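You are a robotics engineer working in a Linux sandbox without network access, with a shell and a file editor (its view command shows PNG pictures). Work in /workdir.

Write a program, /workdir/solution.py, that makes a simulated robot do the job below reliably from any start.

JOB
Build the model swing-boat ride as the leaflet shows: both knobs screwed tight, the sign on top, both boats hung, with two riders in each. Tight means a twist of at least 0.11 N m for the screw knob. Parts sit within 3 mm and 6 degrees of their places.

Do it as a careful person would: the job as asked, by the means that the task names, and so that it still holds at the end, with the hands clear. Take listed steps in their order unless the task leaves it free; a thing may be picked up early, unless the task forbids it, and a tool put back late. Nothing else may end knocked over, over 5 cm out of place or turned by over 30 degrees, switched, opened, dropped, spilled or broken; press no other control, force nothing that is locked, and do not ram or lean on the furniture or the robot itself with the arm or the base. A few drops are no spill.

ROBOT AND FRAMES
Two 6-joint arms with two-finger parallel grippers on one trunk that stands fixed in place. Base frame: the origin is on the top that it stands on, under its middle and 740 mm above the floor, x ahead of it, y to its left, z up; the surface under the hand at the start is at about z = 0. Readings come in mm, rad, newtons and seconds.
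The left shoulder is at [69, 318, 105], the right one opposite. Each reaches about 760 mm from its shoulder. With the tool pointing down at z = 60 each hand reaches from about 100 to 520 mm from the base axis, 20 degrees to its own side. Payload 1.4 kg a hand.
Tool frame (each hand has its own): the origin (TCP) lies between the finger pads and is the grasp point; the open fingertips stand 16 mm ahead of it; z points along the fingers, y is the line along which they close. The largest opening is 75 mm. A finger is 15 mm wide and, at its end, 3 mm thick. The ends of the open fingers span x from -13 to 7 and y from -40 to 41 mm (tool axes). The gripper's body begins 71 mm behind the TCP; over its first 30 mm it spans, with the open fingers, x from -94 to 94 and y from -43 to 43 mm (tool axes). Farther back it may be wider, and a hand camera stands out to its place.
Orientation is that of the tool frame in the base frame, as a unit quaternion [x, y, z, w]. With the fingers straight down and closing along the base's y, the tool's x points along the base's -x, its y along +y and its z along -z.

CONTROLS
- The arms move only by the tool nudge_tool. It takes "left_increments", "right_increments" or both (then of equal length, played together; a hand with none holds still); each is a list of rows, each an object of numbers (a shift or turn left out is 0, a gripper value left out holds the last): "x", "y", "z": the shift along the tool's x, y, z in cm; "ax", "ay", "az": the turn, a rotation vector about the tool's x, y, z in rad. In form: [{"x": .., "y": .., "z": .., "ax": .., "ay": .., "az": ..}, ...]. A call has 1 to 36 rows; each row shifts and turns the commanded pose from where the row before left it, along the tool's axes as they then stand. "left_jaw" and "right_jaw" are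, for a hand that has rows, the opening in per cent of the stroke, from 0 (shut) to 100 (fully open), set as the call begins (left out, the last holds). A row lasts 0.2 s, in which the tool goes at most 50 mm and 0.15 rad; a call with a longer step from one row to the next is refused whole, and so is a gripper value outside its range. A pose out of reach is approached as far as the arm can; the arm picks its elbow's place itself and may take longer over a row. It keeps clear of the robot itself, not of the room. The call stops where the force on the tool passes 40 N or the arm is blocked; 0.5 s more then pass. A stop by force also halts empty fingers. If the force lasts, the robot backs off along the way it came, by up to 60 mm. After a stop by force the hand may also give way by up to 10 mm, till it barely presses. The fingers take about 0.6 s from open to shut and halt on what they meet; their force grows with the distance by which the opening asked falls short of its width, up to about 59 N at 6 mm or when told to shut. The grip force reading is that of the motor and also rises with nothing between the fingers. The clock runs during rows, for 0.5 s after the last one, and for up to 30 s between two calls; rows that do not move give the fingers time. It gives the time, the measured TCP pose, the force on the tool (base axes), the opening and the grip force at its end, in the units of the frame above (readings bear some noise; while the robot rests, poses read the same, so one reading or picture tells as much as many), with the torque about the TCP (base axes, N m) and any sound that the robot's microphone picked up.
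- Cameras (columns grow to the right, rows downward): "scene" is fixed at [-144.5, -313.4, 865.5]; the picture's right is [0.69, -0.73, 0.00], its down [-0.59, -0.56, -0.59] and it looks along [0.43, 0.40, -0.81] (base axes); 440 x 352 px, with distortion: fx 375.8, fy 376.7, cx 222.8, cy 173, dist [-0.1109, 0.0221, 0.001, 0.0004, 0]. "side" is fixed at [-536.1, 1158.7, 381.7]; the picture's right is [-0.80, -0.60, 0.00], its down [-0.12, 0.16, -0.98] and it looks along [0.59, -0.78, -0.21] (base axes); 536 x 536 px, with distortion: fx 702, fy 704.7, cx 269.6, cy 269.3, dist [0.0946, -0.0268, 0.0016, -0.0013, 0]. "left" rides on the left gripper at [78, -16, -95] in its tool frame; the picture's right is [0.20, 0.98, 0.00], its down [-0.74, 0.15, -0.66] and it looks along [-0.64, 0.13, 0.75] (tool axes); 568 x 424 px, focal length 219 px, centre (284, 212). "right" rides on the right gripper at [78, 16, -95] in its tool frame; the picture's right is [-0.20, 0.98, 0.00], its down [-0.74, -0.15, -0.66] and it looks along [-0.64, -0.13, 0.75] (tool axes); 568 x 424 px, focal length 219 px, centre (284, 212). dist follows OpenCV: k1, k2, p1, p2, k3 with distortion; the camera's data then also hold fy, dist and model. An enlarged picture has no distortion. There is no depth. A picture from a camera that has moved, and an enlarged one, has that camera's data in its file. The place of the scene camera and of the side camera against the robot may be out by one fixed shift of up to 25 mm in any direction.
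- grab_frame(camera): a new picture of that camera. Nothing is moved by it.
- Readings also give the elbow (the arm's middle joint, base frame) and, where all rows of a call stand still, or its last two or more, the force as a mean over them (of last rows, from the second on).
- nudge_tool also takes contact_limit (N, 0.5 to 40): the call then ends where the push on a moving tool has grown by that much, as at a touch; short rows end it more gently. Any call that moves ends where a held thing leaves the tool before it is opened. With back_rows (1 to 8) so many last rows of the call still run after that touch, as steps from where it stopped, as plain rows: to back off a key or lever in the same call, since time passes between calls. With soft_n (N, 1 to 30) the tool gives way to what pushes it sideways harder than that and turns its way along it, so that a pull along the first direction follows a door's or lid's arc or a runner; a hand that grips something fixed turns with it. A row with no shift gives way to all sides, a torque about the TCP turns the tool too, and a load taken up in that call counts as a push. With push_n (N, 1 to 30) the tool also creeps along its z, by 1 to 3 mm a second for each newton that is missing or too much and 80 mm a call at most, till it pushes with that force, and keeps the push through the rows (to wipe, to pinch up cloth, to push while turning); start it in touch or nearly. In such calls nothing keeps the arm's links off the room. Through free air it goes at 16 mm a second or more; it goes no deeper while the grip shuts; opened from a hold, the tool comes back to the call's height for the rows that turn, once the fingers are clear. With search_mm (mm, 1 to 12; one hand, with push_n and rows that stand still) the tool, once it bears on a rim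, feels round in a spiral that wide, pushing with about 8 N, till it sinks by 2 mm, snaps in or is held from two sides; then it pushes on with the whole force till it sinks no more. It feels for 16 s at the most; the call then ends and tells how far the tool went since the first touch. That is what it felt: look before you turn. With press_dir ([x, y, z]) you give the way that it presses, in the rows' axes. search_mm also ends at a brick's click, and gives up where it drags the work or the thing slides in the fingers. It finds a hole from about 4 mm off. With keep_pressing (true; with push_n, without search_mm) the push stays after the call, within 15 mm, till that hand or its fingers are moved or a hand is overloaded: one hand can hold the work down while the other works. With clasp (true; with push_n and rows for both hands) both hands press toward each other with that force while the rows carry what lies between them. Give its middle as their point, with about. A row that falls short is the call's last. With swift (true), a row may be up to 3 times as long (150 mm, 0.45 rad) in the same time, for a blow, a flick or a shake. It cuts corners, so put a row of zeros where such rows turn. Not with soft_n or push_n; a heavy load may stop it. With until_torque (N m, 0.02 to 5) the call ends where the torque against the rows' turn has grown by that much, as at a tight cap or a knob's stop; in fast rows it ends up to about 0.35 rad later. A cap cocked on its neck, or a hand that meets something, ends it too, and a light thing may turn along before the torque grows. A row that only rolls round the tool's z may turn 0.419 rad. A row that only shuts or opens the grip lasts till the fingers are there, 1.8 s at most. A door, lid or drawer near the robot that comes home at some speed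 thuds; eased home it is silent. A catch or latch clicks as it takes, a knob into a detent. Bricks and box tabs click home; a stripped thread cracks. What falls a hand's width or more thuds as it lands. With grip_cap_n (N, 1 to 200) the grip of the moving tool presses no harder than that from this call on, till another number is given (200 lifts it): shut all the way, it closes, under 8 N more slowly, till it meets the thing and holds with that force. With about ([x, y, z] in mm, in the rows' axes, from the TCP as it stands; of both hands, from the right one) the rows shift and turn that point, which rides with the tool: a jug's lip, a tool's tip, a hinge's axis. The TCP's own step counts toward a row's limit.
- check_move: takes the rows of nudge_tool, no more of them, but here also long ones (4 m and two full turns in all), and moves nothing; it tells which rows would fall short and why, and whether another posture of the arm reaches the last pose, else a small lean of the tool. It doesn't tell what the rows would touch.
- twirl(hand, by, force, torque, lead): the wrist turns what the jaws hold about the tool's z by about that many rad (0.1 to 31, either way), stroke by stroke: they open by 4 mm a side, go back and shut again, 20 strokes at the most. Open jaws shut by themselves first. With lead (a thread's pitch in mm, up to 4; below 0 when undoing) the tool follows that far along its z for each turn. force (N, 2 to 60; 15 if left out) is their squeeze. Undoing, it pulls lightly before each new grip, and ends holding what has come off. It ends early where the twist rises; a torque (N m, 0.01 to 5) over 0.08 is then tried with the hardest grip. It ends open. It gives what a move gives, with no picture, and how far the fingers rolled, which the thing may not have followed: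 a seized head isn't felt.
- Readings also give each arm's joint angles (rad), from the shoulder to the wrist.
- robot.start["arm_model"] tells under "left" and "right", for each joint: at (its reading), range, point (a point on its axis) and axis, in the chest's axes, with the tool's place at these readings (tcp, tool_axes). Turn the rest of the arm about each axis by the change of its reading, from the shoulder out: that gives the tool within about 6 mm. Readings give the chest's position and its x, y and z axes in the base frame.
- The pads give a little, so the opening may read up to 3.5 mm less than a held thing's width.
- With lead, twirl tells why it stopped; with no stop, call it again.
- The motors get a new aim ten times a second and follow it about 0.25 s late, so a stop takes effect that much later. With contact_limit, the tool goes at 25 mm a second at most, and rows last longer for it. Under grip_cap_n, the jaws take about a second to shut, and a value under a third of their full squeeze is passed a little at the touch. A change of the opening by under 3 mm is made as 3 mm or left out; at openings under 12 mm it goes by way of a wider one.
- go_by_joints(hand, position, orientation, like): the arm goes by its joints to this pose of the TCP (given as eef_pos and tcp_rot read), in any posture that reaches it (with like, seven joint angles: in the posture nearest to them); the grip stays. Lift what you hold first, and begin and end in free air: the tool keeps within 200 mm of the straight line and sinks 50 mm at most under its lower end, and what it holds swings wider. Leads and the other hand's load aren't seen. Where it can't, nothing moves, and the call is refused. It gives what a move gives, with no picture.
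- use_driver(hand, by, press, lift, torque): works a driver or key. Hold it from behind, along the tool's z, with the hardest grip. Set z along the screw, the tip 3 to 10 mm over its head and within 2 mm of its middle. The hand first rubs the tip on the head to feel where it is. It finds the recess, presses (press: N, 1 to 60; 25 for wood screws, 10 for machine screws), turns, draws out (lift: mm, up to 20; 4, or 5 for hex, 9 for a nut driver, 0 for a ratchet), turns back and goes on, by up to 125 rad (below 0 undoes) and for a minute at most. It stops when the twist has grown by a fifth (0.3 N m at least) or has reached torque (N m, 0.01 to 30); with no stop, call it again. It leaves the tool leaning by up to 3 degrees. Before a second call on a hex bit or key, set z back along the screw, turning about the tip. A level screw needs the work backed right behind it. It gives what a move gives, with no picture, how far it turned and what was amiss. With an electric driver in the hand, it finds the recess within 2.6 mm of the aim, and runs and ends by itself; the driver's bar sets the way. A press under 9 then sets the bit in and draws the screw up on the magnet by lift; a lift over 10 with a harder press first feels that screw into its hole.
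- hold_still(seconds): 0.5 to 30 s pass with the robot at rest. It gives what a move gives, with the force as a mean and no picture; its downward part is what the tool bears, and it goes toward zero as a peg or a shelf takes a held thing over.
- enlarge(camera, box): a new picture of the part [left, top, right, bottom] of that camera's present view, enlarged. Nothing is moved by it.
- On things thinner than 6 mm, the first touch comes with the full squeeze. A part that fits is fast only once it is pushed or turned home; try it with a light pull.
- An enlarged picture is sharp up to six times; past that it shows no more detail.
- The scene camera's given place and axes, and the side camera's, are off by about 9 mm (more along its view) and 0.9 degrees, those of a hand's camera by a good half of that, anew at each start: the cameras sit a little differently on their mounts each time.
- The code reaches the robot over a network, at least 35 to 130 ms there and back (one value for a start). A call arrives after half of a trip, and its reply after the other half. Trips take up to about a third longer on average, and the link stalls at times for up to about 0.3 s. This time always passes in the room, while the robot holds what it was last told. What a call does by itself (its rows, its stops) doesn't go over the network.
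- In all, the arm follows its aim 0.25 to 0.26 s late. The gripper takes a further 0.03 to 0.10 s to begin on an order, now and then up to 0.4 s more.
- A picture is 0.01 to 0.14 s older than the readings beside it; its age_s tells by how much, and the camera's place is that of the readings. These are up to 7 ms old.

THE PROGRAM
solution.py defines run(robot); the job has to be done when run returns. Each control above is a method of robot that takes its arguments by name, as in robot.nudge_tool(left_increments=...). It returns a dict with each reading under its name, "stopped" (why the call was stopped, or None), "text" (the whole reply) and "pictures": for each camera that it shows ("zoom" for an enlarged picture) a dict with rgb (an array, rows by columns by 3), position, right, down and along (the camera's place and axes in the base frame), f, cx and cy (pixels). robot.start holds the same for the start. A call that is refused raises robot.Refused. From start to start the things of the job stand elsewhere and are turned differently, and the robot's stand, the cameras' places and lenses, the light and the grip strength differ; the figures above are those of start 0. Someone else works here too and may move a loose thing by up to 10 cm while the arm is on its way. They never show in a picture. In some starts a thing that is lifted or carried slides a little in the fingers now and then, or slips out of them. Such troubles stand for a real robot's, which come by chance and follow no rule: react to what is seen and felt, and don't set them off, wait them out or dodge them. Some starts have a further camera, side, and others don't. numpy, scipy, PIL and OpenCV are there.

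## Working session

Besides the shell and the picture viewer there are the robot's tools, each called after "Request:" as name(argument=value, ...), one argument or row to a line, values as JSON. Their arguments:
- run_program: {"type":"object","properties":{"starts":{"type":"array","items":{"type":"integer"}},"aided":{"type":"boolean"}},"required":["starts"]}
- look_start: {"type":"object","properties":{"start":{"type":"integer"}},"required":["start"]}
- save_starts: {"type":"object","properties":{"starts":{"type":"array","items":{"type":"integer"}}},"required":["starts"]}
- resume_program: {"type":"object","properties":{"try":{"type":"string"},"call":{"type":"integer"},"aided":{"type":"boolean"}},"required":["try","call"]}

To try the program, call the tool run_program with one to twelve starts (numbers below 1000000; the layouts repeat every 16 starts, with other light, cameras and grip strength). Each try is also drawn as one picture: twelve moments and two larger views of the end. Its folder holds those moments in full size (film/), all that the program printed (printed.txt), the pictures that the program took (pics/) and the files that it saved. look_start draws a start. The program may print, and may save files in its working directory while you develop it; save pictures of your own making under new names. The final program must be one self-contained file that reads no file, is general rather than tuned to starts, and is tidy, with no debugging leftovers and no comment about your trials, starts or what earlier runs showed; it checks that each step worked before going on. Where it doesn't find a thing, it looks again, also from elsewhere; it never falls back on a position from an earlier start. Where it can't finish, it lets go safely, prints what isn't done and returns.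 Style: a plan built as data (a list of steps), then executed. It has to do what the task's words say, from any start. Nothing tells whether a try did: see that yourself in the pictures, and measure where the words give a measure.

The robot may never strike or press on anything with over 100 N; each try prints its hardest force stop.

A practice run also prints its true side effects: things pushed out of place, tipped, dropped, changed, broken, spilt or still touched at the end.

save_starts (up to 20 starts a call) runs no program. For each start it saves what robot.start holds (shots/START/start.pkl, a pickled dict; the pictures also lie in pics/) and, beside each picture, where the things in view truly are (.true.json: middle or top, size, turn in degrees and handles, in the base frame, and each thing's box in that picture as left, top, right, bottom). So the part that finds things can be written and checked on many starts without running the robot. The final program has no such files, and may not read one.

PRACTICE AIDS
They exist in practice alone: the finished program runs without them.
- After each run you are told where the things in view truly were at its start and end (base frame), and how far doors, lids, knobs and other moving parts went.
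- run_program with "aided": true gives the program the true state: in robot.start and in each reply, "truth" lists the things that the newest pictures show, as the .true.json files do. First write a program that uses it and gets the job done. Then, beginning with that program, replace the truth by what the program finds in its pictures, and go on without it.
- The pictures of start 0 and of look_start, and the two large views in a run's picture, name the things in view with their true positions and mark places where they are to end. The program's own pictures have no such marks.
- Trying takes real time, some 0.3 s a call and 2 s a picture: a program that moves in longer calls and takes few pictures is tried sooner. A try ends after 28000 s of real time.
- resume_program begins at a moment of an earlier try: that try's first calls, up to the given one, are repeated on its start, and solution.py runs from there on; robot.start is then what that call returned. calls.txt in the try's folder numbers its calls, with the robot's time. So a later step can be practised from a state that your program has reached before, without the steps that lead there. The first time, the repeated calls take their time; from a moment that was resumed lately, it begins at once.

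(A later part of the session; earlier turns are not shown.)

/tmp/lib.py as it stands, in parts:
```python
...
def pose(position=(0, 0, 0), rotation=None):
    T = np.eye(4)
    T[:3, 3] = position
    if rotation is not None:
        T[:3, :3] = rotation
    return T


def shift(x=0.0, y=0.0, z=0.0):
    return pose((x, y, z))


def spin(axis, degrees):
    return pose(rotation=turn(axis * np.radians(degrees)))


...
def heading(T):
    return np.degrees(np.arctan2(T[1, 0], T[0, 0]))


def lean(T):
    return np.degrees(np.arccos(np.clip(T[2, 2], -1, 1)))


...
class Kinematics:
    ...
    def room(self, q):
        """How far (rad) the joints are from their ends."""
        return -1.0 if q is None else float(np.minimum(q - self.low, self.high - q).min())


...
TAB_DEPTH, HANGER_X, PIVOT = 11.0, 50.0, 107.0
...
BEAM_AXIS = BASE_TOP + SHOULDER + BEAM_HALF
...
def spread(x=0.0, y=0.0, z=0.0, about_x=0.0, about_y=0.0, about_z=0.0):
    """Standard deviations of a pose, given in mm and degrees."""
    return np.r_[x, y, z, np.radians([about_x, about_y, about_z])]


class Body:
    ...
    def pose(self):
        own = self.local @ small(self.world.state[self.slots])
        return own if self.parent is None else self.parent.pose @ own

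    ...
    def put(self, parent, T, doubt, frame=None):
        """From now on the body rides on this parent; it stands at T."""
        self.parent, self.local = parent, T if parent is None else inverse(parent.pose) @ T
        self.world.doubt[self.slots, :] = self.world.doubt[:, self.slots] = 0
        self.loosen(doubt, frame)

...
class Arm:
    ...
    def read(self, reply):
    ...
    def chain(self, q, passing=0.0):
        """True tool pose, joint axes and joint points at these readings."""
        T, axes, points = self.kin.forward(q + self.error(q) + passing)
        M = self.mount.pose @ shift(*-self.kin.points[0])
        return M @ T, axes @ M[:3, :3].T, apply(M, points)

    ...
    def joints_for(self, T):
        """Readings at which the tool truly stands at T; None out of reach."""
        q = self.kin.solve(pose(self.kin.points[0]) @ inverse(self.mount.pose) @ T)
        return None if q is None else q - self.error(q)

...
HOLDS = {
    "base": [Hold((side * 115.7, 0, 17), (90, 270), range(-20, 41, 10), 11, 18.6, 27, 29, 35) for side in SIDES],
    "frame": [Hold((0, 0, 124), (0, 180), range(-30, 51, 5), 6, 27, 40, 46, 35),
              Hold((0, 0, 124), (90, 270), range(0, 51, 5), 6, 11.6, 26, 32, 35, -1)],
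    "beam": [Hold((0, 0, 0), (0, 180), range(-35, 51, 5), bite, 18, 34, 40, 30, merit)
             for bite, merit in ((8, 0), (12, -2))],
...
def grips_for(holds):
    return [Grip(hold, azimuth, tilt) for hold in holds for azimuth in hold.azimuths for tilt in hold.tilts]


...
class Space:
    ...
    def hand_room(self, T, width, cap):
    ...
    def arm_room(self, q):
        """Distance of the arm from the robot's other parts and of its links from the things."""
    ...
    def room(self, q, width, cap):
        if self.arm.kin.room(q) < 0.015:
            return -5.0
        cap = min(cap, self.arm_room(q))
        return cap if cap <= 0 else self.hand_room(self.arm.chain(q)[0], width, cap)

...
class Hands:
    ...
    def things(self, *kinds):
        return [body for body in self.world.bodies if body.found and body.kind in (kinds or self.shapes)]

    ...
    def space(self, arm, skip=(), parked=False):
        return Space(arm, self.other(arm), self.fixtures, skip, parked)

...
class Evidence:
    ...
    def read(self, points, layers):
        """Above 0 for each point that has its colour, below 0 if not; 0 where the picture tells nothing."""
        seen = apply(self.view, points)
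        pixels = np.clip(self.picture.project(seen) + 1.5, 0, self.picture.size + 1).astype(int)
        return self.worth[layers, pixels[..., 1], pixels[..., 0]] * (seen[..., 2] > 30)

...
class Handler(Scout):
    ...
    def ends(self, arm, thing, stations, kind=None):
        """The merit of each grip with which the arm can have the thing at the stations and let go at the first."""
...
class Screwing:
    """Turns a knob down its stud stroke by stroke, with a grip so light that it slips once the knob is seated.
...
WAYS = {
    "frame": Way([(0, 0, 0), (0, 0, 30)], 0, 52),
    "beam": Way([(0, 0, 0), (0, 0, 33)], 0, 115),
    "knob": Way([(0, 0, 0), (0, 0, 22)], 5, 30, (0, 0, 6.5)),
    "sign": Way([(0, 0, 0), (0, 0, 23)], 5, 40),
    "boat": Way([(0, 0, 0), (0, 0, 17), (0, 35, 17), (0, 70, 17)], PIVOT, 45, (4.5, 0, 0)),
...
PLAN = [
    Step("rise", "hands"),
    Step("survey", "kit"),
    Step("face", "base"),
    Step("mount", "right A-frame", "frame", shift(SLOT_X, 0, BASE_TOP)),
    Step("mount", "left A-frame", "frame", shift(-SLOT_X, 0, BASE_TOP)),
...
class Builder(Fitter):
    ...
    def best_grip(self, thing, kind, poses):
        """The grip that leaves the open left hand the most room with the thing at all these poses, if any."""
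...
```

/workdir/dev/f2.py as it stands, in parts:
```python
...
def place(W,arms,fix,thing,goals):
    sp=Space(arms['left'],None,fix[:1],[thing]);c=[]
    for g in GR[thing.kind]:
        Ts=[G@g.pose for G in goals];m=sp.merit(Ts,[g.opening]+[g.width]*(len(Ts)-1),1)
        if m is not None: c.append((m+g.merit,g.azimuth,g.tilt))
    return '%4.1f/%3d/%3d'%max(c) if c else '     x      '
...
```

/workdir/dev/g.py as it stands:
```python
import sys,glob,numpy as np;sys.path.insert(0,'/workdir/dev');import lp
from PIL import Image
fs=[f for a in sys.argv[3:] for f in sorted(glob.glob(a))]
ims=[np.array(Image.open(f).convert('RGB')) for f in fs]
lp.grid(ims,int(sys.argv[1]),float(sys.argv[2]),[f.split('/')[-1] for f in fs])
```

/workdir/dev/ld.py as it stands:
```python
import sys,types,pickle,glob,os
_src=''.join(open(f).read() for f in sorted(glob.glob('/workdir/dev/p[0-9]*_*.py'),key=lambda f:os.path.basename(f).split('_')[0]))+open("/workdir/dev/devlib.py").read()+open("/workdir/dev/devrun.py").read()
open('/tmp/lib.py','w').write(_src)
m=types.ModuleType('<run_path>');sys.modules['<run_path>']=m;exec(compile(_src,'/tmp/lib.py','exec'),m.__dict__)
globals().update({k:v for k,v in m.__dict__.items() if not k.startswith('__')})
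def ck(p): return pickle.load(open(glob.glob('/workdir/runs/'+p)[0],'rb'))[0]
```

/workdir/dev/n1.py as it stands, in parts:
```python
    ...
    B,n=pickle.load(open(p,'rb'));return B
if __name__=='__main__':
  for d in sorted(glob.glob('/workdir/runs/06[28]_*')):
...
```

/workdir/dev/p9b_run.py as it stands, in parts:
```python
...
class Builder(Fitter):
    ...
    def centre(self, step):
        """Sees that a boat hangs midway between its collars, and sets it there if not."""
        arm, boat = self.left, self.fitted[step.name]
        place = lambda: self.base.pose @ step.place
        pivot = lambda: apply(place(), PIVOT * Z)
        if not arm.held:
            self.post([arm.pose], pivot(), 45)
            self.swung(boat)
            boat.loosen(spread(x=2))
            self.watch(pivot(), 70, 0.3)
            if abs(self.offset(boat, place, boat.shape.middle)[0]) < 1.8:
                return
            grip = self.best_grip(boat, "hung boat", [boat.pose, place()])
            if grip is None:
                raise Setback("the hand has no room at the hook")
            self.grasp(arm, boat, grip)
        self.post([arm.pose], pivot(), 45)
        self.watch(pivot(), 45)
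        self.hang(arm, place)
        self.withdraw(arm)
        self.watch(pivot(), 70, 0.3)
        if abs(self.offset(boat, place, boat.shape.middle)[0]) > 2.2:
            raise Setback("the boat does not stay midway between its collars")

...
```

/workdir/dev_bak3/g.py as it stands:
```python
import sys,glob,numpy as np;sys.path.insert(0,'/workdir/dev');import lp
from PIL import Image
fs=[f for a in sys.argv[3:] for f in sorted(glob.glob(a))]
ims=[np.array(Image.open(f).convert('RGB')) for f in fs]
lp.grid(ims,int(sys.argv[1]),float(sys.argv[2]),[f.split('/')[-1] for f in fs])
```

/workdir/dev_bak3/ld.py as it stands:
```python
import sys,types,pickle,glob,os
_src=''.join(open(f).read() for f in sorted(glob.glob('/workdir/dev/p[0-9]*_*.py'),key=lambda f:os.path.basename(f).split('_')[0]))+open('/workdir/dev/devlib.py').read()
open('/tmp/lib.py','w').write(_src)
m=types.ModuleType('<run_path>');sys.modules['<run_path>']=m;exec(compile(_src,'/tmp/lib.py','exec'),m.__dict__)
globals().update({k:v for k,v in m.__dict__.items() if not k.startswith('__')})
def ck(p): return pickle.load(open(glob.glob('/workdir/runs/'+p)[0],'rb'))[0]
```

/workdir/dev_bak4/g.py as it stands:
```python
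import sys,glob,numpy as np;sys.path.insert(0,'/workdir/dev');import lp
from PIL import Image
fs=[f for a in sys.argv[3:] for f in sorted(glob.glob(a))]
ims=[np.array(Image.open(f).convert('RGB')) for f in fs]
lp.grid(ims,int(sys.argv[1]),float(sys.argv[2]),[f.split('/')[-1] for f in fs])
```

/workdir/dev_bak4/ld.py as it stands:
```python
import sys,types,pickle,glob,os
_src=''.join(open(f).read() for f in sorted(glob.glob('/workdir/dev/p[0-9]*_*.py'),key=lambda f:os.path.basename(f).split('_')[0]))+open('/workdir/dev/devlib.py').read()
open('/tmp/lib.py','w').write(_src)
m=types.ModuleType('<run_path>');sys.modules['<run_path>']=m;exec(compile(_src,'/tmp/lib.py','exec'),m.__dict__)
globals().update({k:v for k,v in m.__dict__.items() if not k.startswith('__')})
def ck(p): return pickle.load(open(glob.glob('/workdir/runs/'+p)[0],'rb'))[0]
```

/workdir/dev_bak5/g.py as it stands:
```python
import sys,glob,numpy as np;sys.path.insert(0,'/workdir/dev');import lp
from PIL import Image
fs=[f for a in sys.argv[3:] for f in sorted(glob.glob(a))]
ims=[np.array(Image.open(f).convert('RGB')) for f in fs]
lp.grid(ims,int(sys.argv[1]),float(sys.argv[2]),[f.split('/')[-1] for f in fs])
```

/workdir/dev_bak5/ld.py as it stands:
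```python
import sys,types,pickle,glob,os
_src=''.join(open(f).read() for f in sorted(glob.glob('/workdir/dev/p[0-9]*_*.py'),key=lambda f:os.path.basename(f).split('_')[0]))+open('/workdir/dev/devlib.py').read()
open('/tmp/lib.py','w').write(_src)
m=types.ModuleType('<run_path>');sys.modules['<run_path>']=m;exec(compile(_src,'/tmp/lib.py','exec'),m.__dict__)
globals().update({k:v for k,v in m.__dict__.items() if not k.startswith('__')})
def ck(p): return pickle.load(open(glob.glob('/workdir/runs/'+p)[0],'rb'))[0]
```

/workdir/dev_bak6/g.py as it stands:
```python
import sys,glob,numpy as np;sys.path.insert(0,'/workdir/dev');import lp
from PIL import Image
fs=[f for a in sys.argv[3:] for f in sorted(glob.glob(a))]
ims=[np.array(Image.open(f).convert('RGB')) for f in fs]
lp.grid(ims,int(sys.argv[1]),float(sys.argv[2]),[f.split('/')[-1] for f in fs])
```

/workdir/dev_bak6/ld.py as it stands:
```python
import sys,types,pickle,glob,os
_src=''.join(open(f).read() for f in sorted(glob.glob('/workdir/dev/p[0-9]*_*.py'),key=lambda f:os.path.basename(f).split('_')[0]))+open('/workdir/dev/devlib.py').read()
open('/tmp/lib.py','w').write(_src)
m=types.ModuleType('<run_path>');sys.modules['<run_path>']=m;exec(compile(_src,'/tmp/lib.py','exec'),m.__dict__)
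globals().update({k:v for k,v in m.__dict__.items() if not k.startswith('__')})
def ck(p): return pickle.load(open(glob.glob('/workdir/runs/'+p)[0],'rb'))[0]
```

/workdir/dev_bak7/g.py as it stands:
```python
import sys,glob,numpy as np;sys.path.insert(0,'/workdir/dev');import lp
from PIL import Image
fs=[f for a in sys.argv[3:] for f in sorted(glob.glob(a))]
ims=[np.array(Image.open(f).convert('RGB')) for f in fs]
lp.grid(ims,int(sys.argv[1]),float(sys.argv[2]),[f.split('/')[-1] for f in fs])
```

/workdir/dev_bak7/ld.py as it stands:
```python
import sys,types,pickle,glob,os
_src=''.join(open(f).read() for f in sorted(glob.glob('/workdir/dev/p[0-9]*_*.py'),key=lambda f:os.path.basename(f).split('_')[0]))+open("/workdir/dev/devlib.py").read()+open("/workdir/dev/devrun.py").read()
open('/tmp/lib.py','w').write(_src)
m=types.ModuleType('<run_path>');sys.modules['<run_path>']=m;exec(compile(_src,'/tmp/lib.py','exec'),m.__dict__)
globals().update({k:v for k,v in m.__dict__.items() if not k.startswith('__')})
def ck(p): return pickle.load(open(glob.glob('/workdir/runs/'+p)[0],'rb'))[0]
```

```bash
cd /workdir/dev; cat > n2.py <<'E'
exec(open('/workdir/dev/ld.py').read())
def rphi(B):
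    o=B.base.pose[:2,3]-B.left.kin.points[0,:2];return round(np.linalg.norm(o)),round(heading(B.base.pose)+90-np.degrees(np.arctan2(o[1],o[0])))
B=ck('068_start523/ck_*_16.pkl');print(rphi(B),B.base.pose[:3,3],heading(B.base.pose))
st=PLAN[16];arm=B.left;rider=[t for t in B.things('rider') if t.parent is None][0]
parent=B.fitted[st.on];S=[parent.pose@st.place@shift(*o) for o in WAYS['rider'].stations]
print(S[0][:3,3],lean(parent.pose))
sp=B.space(arm,[rider],True);R=[]
for g in grips_for(HOLDS['rider']):
    Q=[arm.joints_for(T@g.pose) for T in S]
    if any(q is None for q in Q): continue
    jr=min(arm.kin.room(q) for q in Q)
    hr=min(sp.hand_room(arm.chain(q)[0],w,8) for q,w in zip(Q,(27,18)));ar=min(sp.arm_room(q) for q in Q)
    R.append((round(hr,1),round(ar),round(jr,3),g.azimuth,g.tilt,Q[0].round(2)))
for r in sorted(R,key=lambda r:-r[0])[:25]: print(r)
print(arm.kin.low,arm.kin.high)
E
python3 n2.py; grep -n "" ../runs/068_start523/notes.txt | sed -n 103,137p | cut -c1-150
```

```text
(265, 40) [324.78 284.13  -0.16] -53.802181008937744
[268.27 303.71  73.51] 2.741605553172744
(np.float64(2.9), 30, -0.593, 260, -5, array([ 0.1 , -0.44,  2.28,  1.27,  1.58, -2.65]))
(np.float64(2.8), 30, -0.37, 270, -5, array([ 0.15, -0.41,  2.26,  1.27,  1.59, -2.42]))
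(np.float64(2.8), 30, -0.157, 280, -5, array([ 0.19, -0.37,  2.24,  1.27,  1.6 , -2.21]))
(np.float64(2.7), 30, -0.429, 270, 0, array([ 0.09, -0.34,  2.2 ,  1.32,  1.54, -2.48]))
(np.float64(2.6), 30, -0.544, 260, -10, array([ 0.15, -0.52,  2.34,  1.22,  1.63, -2.6 ]))
(np.float64(2.6), 30, -0.307, 270, -10, array([ 0.22, -0.47,  2.31,  1.22,  1.66, -2.36]))
(np.float64(2.5), 30, -0.794, 250, -10, array([ 0.08, -0.55,  2.35,  1.22,  1.6 , -2.85]))
(np.float64(2.5), 30, -0.087, 280, -10, array([ 0.26, -0.42,  2.28,  1.23,  1.68, -2.14]))
(np.float64(2.3), 28, -1.042, 240, -15, array([-0.  , -0.66,  2.43,  1.16,  1.57, -3.1 ]))
(np.float64(2.3), 30, -0.76, 250, -15, array([ 0.12, -0.64,  2.42,  1.16,  1.63, -2.81]))
(np.float64(2.3), 30, -0.491, 260, -15, array([ 0.21, -0.59,  2.4 ,  1.16,  1.69, -2.54]))
(np.float64(2.3), 30, -0.226, 280, 0, array([ 0.12, -0.32,  2.19,  1.31,  1.53, -2.28]))
(np.float64(2.2), 30, -0.242, 270, -15, array([ 0.29, -0.53,  2.37,  1.17,  1.73, -2.3 ]))
(np.float64(1.9), 30, -0.639, 260, 0, array([ 0.06, -0.36,  2.21,  1.33,  1.54, -2.69]))
(np.float64(1.6), 30, -0.014, 280, -15, array([ 0.34, -0.45,  2.33,  1.19,  1.76, -2.07]))
(np.float64(0.9), 30, -0.825, 250, -5, array([ 0.04, -0.46,  2.29,  1.28,  1.57, -2.88]))
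(np.float64(-0.1), 30, -1.063, 240, -5, array([-0.02, -0.47,  2.29,  1.28,  1.55, -3.12]))
(np.float64(-0.1), 30, 0.044, 290, -5, array([ 0.22, -0.33,  2.21,  1.27,  1.61, -2.01]))
(np.float64(-0.1), 30, -0.03, 290, 0, array([ 0.14, -0.29,  2.17,  1.31,  1.53, -2.09]))
(np.float64(-0.2), 30, 0.374, 30, 15, array([-0.05, -0.28,  2.15,  1.08,  1.42, -0.51]))
(np.float64(-0.2), 30, -0.865, 230, -5, array([-0.09, -0.47,  2.29,  1.28,  1.53,  2.92]))
(np.float64(-0.2), 30, -0.486, 270, 5, array([ 0.04, -0.27,  2.15,  1.38,  1.48, -2.54]))
(np.float64(-0.4), 30, -0.594, 220, -10, array([-0.19, -0.54,  2.35,  1.22,  1.48,  2.65]))
(np.float64(-0.4), 30, -0.852, 230, -10, array([-0.1 , -0.56,  2.36,  1.22,  1.51,  2.91]))
(np.float64(-0.4), 30, -1.053, 240, -10, array([-0.01, -0.56,  2.36,  1.22,  1.56, -3.11]))
[-2.58 -1.54  0.03 -1.54  0.03 -2.06] [3.02 2.06 2.65 1.54 3.11 2.06]
103:STEP right knob 190 339
104:  check 197 base
105:    198 bas98 boa95 fra99 fra63 bea92 kno97 kno86 
106:    199 bea100 kno91 
107:    201 bea80 kno87 
108:    204 bas100 boa98 fra97 fra53 bea85 kno67 
109:    210 bea77 kno67 
110:    217 bea76 kno63 
111:    224 bea78 kno72 
112:    231 bea80 kno72 
113:    238 bea82 kno59 
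114:    245 bea79 kno67 
115:    252 bea80 kno68 
116:    259 bea79 kno59 
117:    266 bea84 kno67 
118:    273 bea80 kno67 
119:    280 bea79 kno60 
120:    287 bea84 kno63 
121:    294 bea87 kno70 
122:    301 bea78 kno60 
123:    308 bea83 kno67 
124:    315 bea86 kno64 
125:    322 bea82 kno62 
126:    329 bea83 kno66 
127:    336 bea85 kno67 
128:    343 bea86 kno67 
129:    350 bea82 kno65 
130:    354 bas98 boa96 fra92 fra54 bea84 kno74 boa98 boa86 boa79 sig100 
131:    357 bas98 boa98 fra86 fra48 bea84 kno68 kno89 boa98 boa87 boa77 sig98 
132:    360 bas99 boa96 fra81 fra62 bea84 kno69 boa98 boa87 boa76 sig98 
133:    363 bas86 boa97 fra77 bea82 kno68 boa98 boa87 boa78 sig98 
134:    366 bas57 boa88 fra78 bea76 kno68 boa98 boa86 boa77 sig98 
135:    369 bas52 boa77 fra68 bea57 kno59 boa98 boa87 boa77 sig98 
136:STEP left knob 372 588
137:  grasp 372 left knob [279. 586.  20.] 310 25 26
```

```bash
cd /workdir/dev; nproc; cat > n3.py <<'E'
exec(open('/workdir/dev/ld.py').read())
import multiprocessing as mp
def setup(r,phi,az=-15):
    B=ck('068_start523/ck_*_16.pkl')
    B.world.state[B.left.offsets]*=[1,1,1,0,0,0]
    for t in B.things('board')+[t for t in B.things('rider') if t.parent is None]: t.put(None,shift(2000,0,0),spread())
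    B.fixtures[1:]=[]
    B.base.put(None,shift(*B.left.kin.points[0,:2])@spin(Z,az)@shift(r)@spin(Z,phi-90),spread())
    for b in B.things('boat'): b.put(B.base,B.base.pose@shift(np.sign(b.local[0,3])*50,0,BEAM_AXIS-PIVOT),spread())
    return B
def job(a):
    r,phi=a;B=setup(r,phi);out=[]
    allb={n:b for n,b in B.fitted.items() if n!='base'}
    for b in allb.values(): b.found=False
    spare=[t for t in B.things('rider') if t.parent is None][0]
    for st in PLAN[3:]:
        th=allb.get(st.name,spare)
        if st.action=='mount':
            par=B.fitted[st.on];S=[par.pose@st.place@shift(*o) for o in WAYS[st.kind].stations]
            e=B.ends(B.left,th,S);out.append('%2d/%4.1f'%(min(len(e),99),max(e.values(),default=-9)));th.found=True
        elif st.action=='tighten':
            try: w=Screwing(B,B.left,th,lambda:B.base.pose@st.place);out.append('s%3d'%(w.first-w.last))
            except Setback: out.append('s  0')
        else: out.append('c'+'ny'[B.best_grip(th,'hung boat',[th.pose]) is not None])
    return r,phi,' '.join(out)
if __name__=='__main__':
    print([s.name[:9] for s in PLAN[3:]])
    with mp.Pool(2) as p:
        for x in p.imap(job,[(r,phi) for r in (215,270,305) for phi in range(35,86,5)]): print(*x,flush=True)
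E
OMP_NUM_THREADS=1 timeout 560 python3 n3.py
```

```text
2
['right A-f', 'left A-fr', 'cross bea', 'right kno', 'right kno', 'left knob', 'left knob', 'sign', 'right boa', 'left boat', 'far rider', 'near ride', 'far rider', 'near ride', 'right boa', 'left boat']
215 35 18/ 1.3  6/ 1.3  5/ 0.8 81/ 1.1 s120 50/ 1.1 s 70  0/-9.0 10/ 0.4 10/ 0.1 11/ 0.2  3/ 0.2 11/ 0.2  0/-9.0 cy cy
215 40 18/ 1.3  6/ 1.3 13/ 1.1 80/ 1.1 s110 46/ 1.1 s 70  6/ 0.4 10/ 0.4 10/ 0.1 11/ 0.2  4/ 0.3 11/ 0.2  2/-0.4 cy cy
215 45 18/ 1.3  7/ 1.3 15/ 1.3 82/ 1.2 s120 39/ 1.0 s 60  7/ 0.7 10/ 0.4 10/ 0.0 12/ 0.2  6/ 0.3 12/ 0.2  3/-0.1 cy cy
215 50 18/ 1.3  7/ 1.3 18/ 1.3 82/ 1.2 s120 32/ 1.0 s 50  8/ 0.8 11/ 0.2  7/-0.3 12/ 0.2  8/ 0.3 13/ 0.2  6/-0.0 cy cy
215 55 17/ 1.3  8/ 1.2 18/ 1.3 82/ 1.2 s110 30/ 1.0 s 40  9/ 0.8  7/-0.2  2/-0.8 13/ 0.3 10/ 0.3 14/ 0.2  9/-0.0 cy cn
215 60 17/ 1.3  5/ 0.8 16/ 1.3 82/ 1.2 s120 25/ 0.8 s 40  8/ 0.8  0/-9.0  0/-9.0 13/ 0.3 11/ 0.3 14/ 0.2 11/ 0.0 cn cn
215 65 16/ 1.3  0/-9.0 16/ 1.3 81/ 1.2 s120 20/ 0.6 s 30  8/ 0.9  0/-9.0  0/-9.0 13/ 0.3 12/ 0.3 14/ 0.2 14/ 0.0 cn cn
215 70  9/ 1.3  0/-9.0 16/ 1.3 81/ 1.2 s110 15/ 0.6 s 30  8/ 0.9  0/-9.0  0/-9.0 14/ 0.3 13/ 0.3 14/ 0.2 14/ 0.1 cn cn
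215 75  9/ 1.3  3/ 0.7 16/ 1.3 81/ 1.2 s120 11/ 0.8 s  0  9/ 0.9  0/-9.0  0/-9.0 14/ 0.3 14/ 0.3 14/ 0.2 15/ 0.1 cn cn
215 80  9/ 1.3  4/ 1.0 16/ 1.3 81/ 1.2 s120 11/ 0.8 s  0  9/ 0.9  0/-9.0  0/-9.0 15/ 0.3 14/ 0.3 14/ 0.2 15/ 0.1 cn cn
215 85  9/ 1.3  0/-9.0 16/ 1.3 81/ 1.2 s110  9/ 0.7 s  0  9/ 0.9  0/-9.0  0/-9.0 15/ 0.3 14/ 0.3 14/ 0.2 15/ 0.1 cn cn
270 35 18/ 1.3 10/ 1.3 19/ 1.3 78/ 1.1 s120 72/ 1.1 s100  9/ 0.7 10/ 0.4 11/ 0.1  7/ 0.2  1/-0.1 11/ 0.2  0/-9.0 cy cy
270 40 17/ 1.3 10/ 1.3 21/ 1.3 77/ 1.1 s120 68/ 1.1 s100  9/ 0.8 10/ 0.4 11/ 0.1  7/ 0.2  2/ 0.2 11/ 0.2  1/-1.2 cy cy
270 45 17/ 1.3 13/ 1.3 21/ 1.3 79/ 1.1 s110 63/ 1.1 s 90 10/ 0.8 10/ 0.4 11/ 0.1  7/ 0.2  4/ 0.3 11/ 0.2  2/-0.2 cy cy
270 50 17/ 1.3 16/ 1.3 17/ 1.3 75/ 1.2 s120 64/ 1.0 s 90  8/ 0.9  9/ 0.4 10/ 0.1  8/ 0.2  6/ 0.3 11/ 0.2  5/ 0.2 cy cy
270 55 16/ 1.3 17/ 1.3 16/ 1.3 74/ 1.2 s120 59/ 1.0 s 90  8/ 0.9 12/ 0.4 10/ 0.1  9/ 0.2  7/ 0.3 11/ 0.2  7/ 0.3 cy cy
270 60 15/ 1.3 18/ 1.3 16/ 1.3 72/ 1.2 s120 55/ 1.1 s 80  9/ 0.9 10/ 0.1  8/-0.3 10/ 0.2  9/ 0.3 12/ 0.2 10/ 0.3 cy cy
270 65 14/ 1.3 18/ 1.3 16/ 1.3 71/ 1.2 s120 52/ 1.1 s 80  9/ 0.9  1/-0.5  0/-9.0 11/ 0.2 11/ 0.3 12/ 0.3 13/ 0.3 cy cn
270 70  9/ 1.3 14/ 1.3 16/ 1.3 70/ 1.2 s130 50/ 1.1 s 80  9/ 0.9  0/-9.0  0/-9.0 11/ 0.2 12/ 0.3 13/ 0.3 14/ 0.3 cn cn
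270 75  9/ 1.3  9/ 1.3 16/ 1.3 71/ 1.2 s120 46/ 1.2 s 70  9/ 0.9  0/-9.0  0/-9.0 12/ 0.2 13/ 0.3 14/ 0.3 15/ 0.3 cn cn
270 80  9/ 1.3  8/ 1.3 17/ 1.3 70/ 1.2 s120 46/ 1.2 s 70  9/ 0.9  0/-9.0  0/-9.0 13/ 0.3 14/ 0.3 14/ 0.3 15/ 0.3 cn cn
270 85  9/ 1.3  6/ 1.3 17/ 1.3 70/ 1.2 s120 47/ 1.2 s 60  9/ 0.9  0/-9.0  0/-9.0 13/ 0.3 14/ 0.3 14/ 0.3 15/ 0.3 cn cn
305 35 16/ 1.3 12/ 1.3 22/ 1.3 71/ 1.1 s120 78/ 1.1 s110 10/ 0.8 10/ 0.4 11/ 0.1  4/-0.0  0/-9.0  7/ 0.2  0/-9.0 cy cy
305 40 16/ 1.3 21/ 1.3 23/ 1.3 70/ 1.1 s120 78/ 1.1 s110 10/ 0.9  9/ 0.4 11/ 0.1  4/-0.0  2/ 0.0  7/ 0.2  0/-9.0 cy cy
305 45 15/ 1.3 23/ 1.3 18/ 1.3 70/ 1.1 s110 76/ 1.1 s100  8/ 0.9  9/ 0.4 11/ 0.1  5/-0.0  3/ 0.3  8/ 0.2  2/-0.4 cy cy
305 50 15/ 1.3 23/ 1.3 16/ 1.3 67/ 1.1 s120 75/ 1.1 s100  8/ 0.9  9/ 0.4 10/ 0.1  5/-0.0  5/ 0.3  9/ 0.2  5/ 0.1 cy cy
305 55 14/ 1.3 22/ 1.3 16/ 1.3 67/ 1.1 s120 71/ 1.1 s100  8/ 0.9  9/ 0.4 10/ 0.1  5/ 0.0  6/ 0.3 10/ 0.2  7/ 0.3 cy cy
305 60 13/ 1.3 21/ 1.3 16/ 1.3 66/ 1.2 s120 72/ 1.2 s100  9/ 0.9 10/ 0.4  9/ 0.1  7/ 0.0  8/ 0.3 11/ 0.2  9/ 0.3 cy cy
305 65 12/ 1.3 19/ 1.3 16/ 1.3 65/ 1.2 s120 68/ 1.2 s 90  9/ 0.9  5/-0.2  9/-0.4  8/ 0.0 10/ 0.3 11/ 0.2 11/ 0.3 cy cy
305 70  8/ 1.3 17/ 1.3 16/ 1.3 66/ 1.2 s110 68/ 1.2 s100  9/ 0.9  0/-9.0  0/-9.0  9/ 0.1 12/ 0.3 12/ 0.3 14/ 0.3 cn cn
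305 75  8/ 1.3 10/ 1.3 16/ 1.3 63/ 1.2 s120 65/ 1.2 s 90  9/ 0.9  0/-9.0  0/-9.0  9/ 0.1 12/ 0.3 13/ 0.3 15/ 0.3 cn cn
305 80  8/ 1.3  9/ 1.3 16/ 1.3 63/ 1.2 s120 62/ 1.2 s 90  9/ 0.9  0/-9.0  0/-9.0 11/ 0.2 14/ 0.3 13/ 0.3 15/ 0.3 cn cn
305 85  8/ 1.3  8/ 1.3 16/ 1.3 65/ 1.2 s110 64/ 1.2 s 90  9/ 0.9  0/-9.0  0/-9.0 11/ 0.2 14/ 0.3 14/ 0.3 15/ 0.3 cn cn
```

```bash
cd /workdir/runs/068_start514; awk '/STEP sign/,/STEP right boat/' notes.txt | cut -c1-190
```

```text
STEP sign 585 879
  grasp 585 left sign [ 290. -207.   20.] 0 50 6
  check 591 sign
    592 boa97 boa79 boa57 rid74 rid73 rid94 rid67 sig86 
    593 boa100 boa84 rid71 rid69 sig99 
    595 boa100 boa98 rid53 rid67 sig69 
    598 boa76 boa64 boa60 rid62 rid74 rid91 rid70 sig48 
  width 5.2
    602 boa94 boa80 boa61 rid67 rid75 rid93 rid67 sig*63 true-est [-2.5 -2.6  2.7] tilt 1
  check 606 base
    607 bas30 boa94 fra68 bea86 boa69 boa57 kno86 kno94 rid91 rid85 rid92 rid86 sig*78 true-est [-4.1 -0.8  0.8] tilt 1
    608 bas74 boa84 boa82 fra81 fra73 bea48 boa96 kno82 kno69 rid87 sig*73 true-est [-2.6 -0.5  0.3] tilt 1
    608 bas65 boa87 fra74 bea65 boa85 boa60 kno85 kno85 rid86 rid87 rid92 rid87 sig*76 boa80 fra71 true-est [-2.5 -0.4  0.3] tilt 1
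    610 boa98 fra81 bea71 boa86 boa78 kno81 kno95 rid91 rid88 rid80 rid98 sig*68 boa98 fra87 true-est [-2.4 -0.4  0.4] tilt 1
  ways 4 [(-1, -1), (-1, 1), (1, 1), (1, -1)]
    614 bas0 boa97 fra92 bea72 boa60 boa31 kno90 kno81 rid93 rid65 rid53 rid80 sig*62 boa96 fra88 true-est [-1.7 -0.2  0.4] tilt 13
      off 615 [-1.4 -1.3 10.6]
      off 615 [-1.4 -1.3 10.6]
      off 615 [-1.4 -1.3 10.6]
      off 615 [-1.4 -1.3 10.6]
    619 boa99 fra98 bea72 boa46 boa40 kno90 kno85 rid67 rid54 rid85 sig*59 boa88 fra89 true-est [-1.7 -0.2  0.2] tilt 12
      off 620 [-2.2 -1.3 10.1]
      off 620 [-2.2 -1.3 10.1]
      off 620 [-2.2 -1.3 10.1]
      off 620 [-2.2 -1.3 10.1]
    624 boa96 fra98 bea71 boa70 boa50 kno92 kno80 rid69 rid69 rid92 sig*62 boa96 fra88 true-est [-1.  -0.2  0.6] tilt 12
      off 628 [-3.2 -1.8 10.6]
      off 628 [-3.2 -1.8 10.6]
      off 628 [-3.2 -1.8 10.6]
      off 628 [-3.2 -1.8 10.6]
    632 boa94 fra98 bea71 boa43 boa50 kno95 kno75 rid67 rid67 rid92 sig*64 boa99 fra89 true-est [-0.7 -0.5  0.1] tilt 12
      off 633 [-3.3 -1.3 10.6]
      off 633 [-3.3 -1.3 10.6]
      off 633 [-3.3 -1.3 10.6]
      off 633 [-3.3 -1.3 10.6]
    637 boa99 fra97 bea72 boa20 boa29 kno89 kno75 rid77 rid82 rid94 sig*68 boa97 fra87 true-est [-0.8 -0.6  0.1] tilt 13
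      off 640 [-2.9 -1.1 10.4]
      off 640 [-2.9 -1.1 10.4]
      off 640 [-2.9 -1.1 10.4]
      off 640 [-2.9 -1.1 10.4]
    644 boa94 fra97 bea64 boa66 boa47 kno62 kno78 rid65 rid62 rid86 sig*65 boa96 fra88 true-est [ 0.1 -0.8  0.3] tilt 12
      off 645 [-2.5 -2.6 10.1]
      off 645 [-2.5 -2.6 10.1]
      off 645 [-2.5 -2.6 10.1]
      off 645 [-2.5 -2.6 10.1]
  RECOVER 646
  check 649 base
    650 bas25 boa94 fra49 bea81 boa75 boa62 kno78 kno45 rid89 rid80 rid92 rid87 sig*77 true-est [-0.8 -0.2 -1. ] tilt 1
    651 bas74 boa70 boa80 fra73 fra75 bea42 boa91 kno56 kno74 rid80 sig*55 true-est [-0.7 -0.2 -0.9] tilt 1
    651 bas66 boa85 fra63 bea64 boa82 boa57 kno75 kno55 rid85 rid78 rid92 rid88 sig*66 boa80 fra74 true-est [-0.6 -0.2 -1. ] tilt 1
    653 boa96 fra63 bea77 boa78 boa84 kno85 kno60 rid87 rid85 rid88 rid98 sig*68 boa99 fra91 true-est [-0.2 -0.3 -0.9] tilt 1
  ways 4 [(-1, -1), (-1, 1), (1, 1), (1, -1)]
    657 bas40 boa97 fra85 bea72 boa57 boa60 kno88 kno52 rid89 rid76 rid77 rid85 sig*68 boa99 fra88 true-est [ 0.2 -1.3 -0.5] tilt 13
      off 661 [-1.5 -1.4 10.5]
      off 661 [-1.5 -1.4 10.5]
      off 661 [-1.5 -1.4 10.5]
      off 661 [-1.5 -1.4 10.5]
    665 boa97 fra97 bea71 boa46 boa48 kno91 kno85 rid71 rid69 rid83 sig*63 boa99 fra89 true-est [-0.4 -0.4 -0.6] tilt 13
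      off 668 [-0.9 -1.3 10.1]
      off 668 [-0.9 -1.3 10.1]
      off 668 [-0.9 -1.3 10.1]
      off 668 [-0.9 -1.3 10.1]
    672 boa95 fra98 bea73 boa62 boa49 kno92 kno86 rid77 rid81 rid83 sig*74 boa99 fra89 true-est [-0.1 -1.1 -0.6] tilt 13
      off 674 [-2.1 -2.6 10.4]
      off 674 [-2.1 -2.6 10.4]
      off 674 [-2.1 -2.6 10.4]
      off 674 [-2.1 -2.6 10.4]
    678 boa98 fra98 bea73 boa57 boa55 kno95 kno79 rid71 rid75 rid86 sig*67 boa97 fra88 true-est [-0.3 -1.3 -0.1] tilt 12
      off 681 [-2.6 -0.1 10.8]
      off 681 [-2.6 -0.1 10.8]
      off 681 [-2.6 -0.1 10.8]
      off 681 [-2.6 -0.1 10.8]
    685 boa97 fra97 bea72 boa61 boa57 kno94 kno81 rid75 rid79 rid82 sig*60 boa97 fra89 true-est [-0.3 -1.4 -0.3] tilt 12
      off 687 [-1.  -1.8 10.2]
      off 687 [-1.  -1.8 10.2]
      off 687 [-1.  -1.8 10.2]
      off 687 [-1.  -1.8 10.2]
    691 boa97 fra98 bea72 boa63 boa48 kno95 kno81 rid72 rid80 rid79 sig*63 boa90 fra90 true-est [-0.3  0.6 -0.4] tilt 13
      off 692 [-1.7 -3.4 10.7]
      off 692 [-1.7 -3.4 10.7]
      off 692 [-1.7 -3.4 10.7]
      off 692 [-1.7 -3.4 10.7]
  RECOVER 693
    698 boa81 sig*65 true-est [ 1.2  1.2 -0.6] tilt 1
    700 boa87 sig*76 true-est [ 1.4  0.4 -1. ] tilt 1
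    705 boa99 sig75 
  grasp 705 left sign [360. 540.  11.] 0 25 6
  check 708 sign
    709 boa99 sig89 
    710 boa100 sig90 
    712 boa91 sig76 
    715 boa93 sig59 
  width 5.2
    719 boa97 sig*70 true-est [ 1.3  2.1 -0.2] tilt 1
  check 725 base
    726 bas99 boa96 fra63 bea71 boa87 boa100 kno89 kno89 rid79 rid91 rid78 rid84 sig*66 true-est [0.4 0.3 0.9] tilt 0
    729 bas74 boa96 boa87 fra77 fra80 bea65 boa82 boa73 kno87 kno81 rid84 rid83 rid83 rid88 sig*74 true-est [ 0.2 -0.1 -0.3] tilt 0
  ways 3 [(-1, -1), (1, -1), (-1, 1)]
    733 bas71 boa97 fra88 bea77 boa86 kno97 kno97 rid83 rid62 rid88 rid80 sig*74 boa74 boa72 true-est [ 0.4 -0.1 -0.6] tilt 12
      off 735 [ 0.1 -2.5  8.9]
      off 735 [ 0.1 -2.5  8.9]
      off 735 [ 0.1 -2.5  8.9]
      off 735 [ 0.1 -2.5  8.9]
    739 bas30 boa98 fra98 bea78 boa73 boa56 kno100 rid94 rid91 sig*77 boa72 true-est [ 0.  -0.2 -0.2] tilt 12
      off 741 [-0.1 -0.8  8.6]
      off 741 [-0.1 -0.8  8.6]
      off 742 [0.3 0.2 5.8]
      off 742 [0.3 0.2 5.8]
      off 743 [-0.4 -0.1  3.3]
    748 bas87 boa97 fra86 bea80 boa86 boa88 kno95 rid87 rid81 rid82 rid85 sig*87 boa70 true-est [ 0.3  0.2 -0.1] tilt 1
      off 748 [-0.4 -0.2  0.6]
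    754 bas80 boa99 fra73 bea70 boa80 boa73 kno71 kno86 rid85 rid72 rid83 rid86 sig91 boa95 fra68 
      off 754 [-0.6 -0.3  0.4]
  accept 754 0.91 true-est [-0.1 -1.  -0.5] tilt 0
STEP right boat 754 1059
```

```bash
cd /workdir/runs/068_start514; python3 ../../dev/g.py 3 0.9 d0607_0_l.jpg d0614_0_l.jpg d0614_1_l.jpg d0632_0_l.jpg d0632_1_l.jpg d0608_0_l.jpg; ls d0614* d0632*
```

```text
d0614_0_l.jpg
d0614_1_l.jpg
d0614_2_l.jpg
d0632_0_l.jpg
d0632_1_l.jpg
```

View /tmp/m.png

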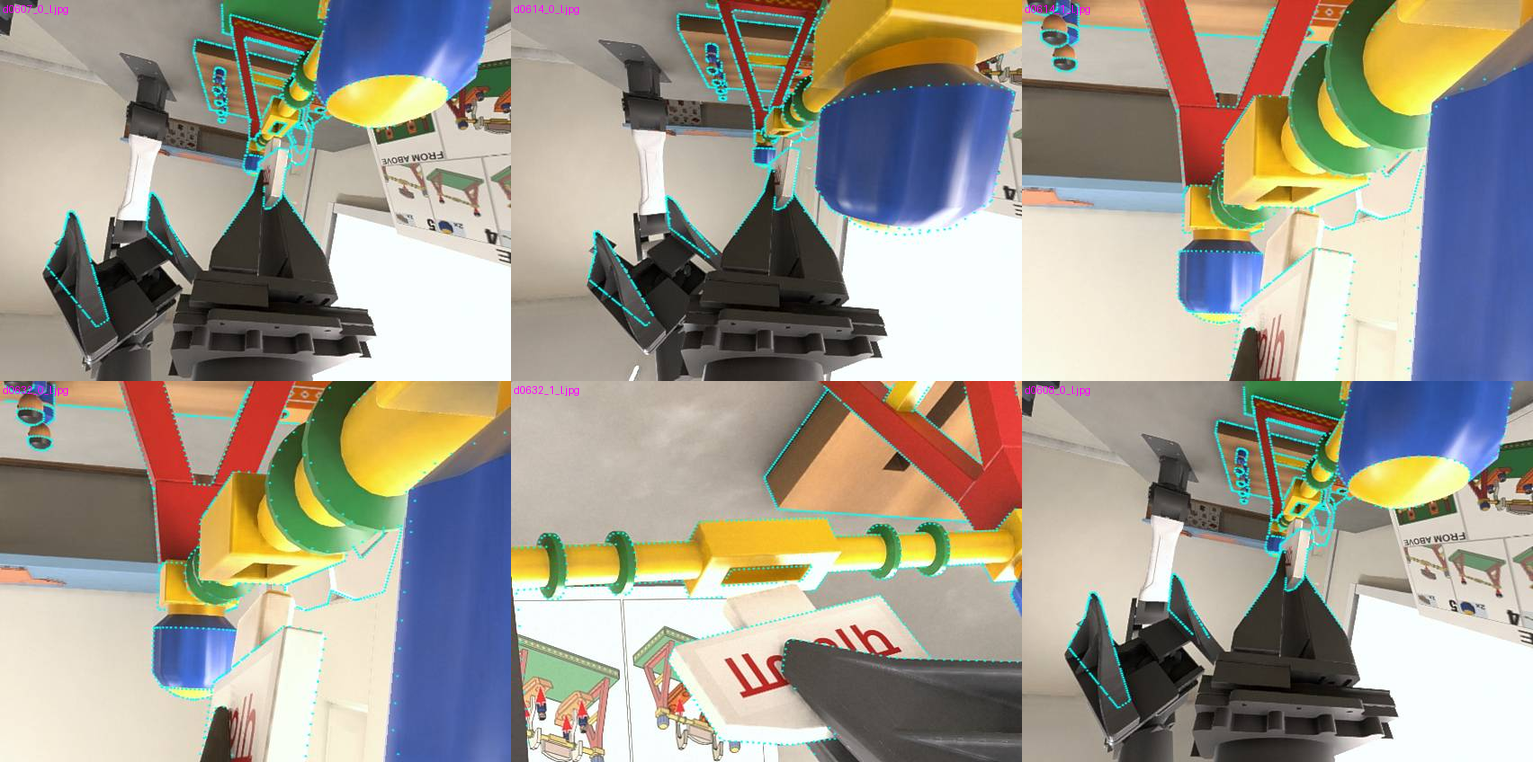

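```bash
cd /workdir/runs; for d in 0[4-6][0-9]_start*; do [ -f $d/notes.txt ] || continue; awk -v d=$d '/^STEP sign/{s=$3;on=1} on&&/grasp.*sign/{g=g" "$3"/"$(NF-2)"/"$(NF-1)} on&&/RECOVER/{r=r"R"} on&&/ways/{w=w" w"$2} /^STEP right boat/&&on{print d,g,w,$4-s,r;on=0}' $d/notes.txt; done | sort -k2,2 | awk '{print}' | cut -c1-90
```

```text
048_start4  left/0/25  42 
051_start101  left/0/25  43 
051_start110  left/0/25  50 
051_start117  left/0/25  52 
051_start126  left/0/25  42 
053_start212  left/0/25  w3 43 
053_start213  left/0/25  w3 42 
053_start218  left/0/25  w3 43 
062_start302  left/0/25  w2 42 
062_start308  left/0/25  w3 44 
068_start517  left/0/25  w3 44 
068_start522  left/0/25  w3 44 
043_start5  left/0/30  42 
046_start12  left/0/30  42 
053_start219  left/0/30  w3 44 
062_start298  left/0/30  w4 44 
062_start299  left/0/30  w3 43 
062_start300  left/0/30  w3 44 
068_start515  left/0/30  w4 43 
068_start516  left/0/30  w3 43 
068_start518  left/0/30  w3 45 
046_start2  left/0/35  45 
051_start107  left/0/35  47 
046_start1  left/0/40  42 
048_start3  left/0/40  42 
048_start9  left/0/40  41 
051_start106  left/0/40  43 
053_start210  left/0/40  w4 44 
053_start211  left/0/40  w3 46 
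053_start216  left/0/40  w4 45 
053_start220  left/0/40  w4 49 
053_start223  left/0/40  w3 45 
062_start301  left/0/40  w4 48 
062_start303  left/0/40  w3 44 
062_start309  left/0/40  w4 44 
068_start521  left/0/40  w3 42 
068_start523  left/0/40  w4 43 
043_start1  left/0/45  42 
048_start0  left/0/45  47 
048_start6  left/0/45  44 
062_start307  left/0/45  w3 45 
068_start519  left/0/45  w4 50 
043_start13  left/0/50  46 
046_start13  left/0/50  42 
048_start15  left/0/50  43 
051_start7  left/0/50  42 
053_start209  left/0/50  w4 51 
053_start221  left/0/50  w4 44 
062_start304  left/0/50  w4 47 
062_start305  left/0/50  w3 43 
062_start306  left/0/50  w3 46 
068_start513  left/0/50  w4 44 
068_start514  left/0/50 left/0/25  w4 w4 w3 169 RR
068_start520  left/0/50  w4 43 
048_start8  left/0/55  51 
053_start214  left/0/55  w3 52 
068_start512  left/0/55  w4 76 
```

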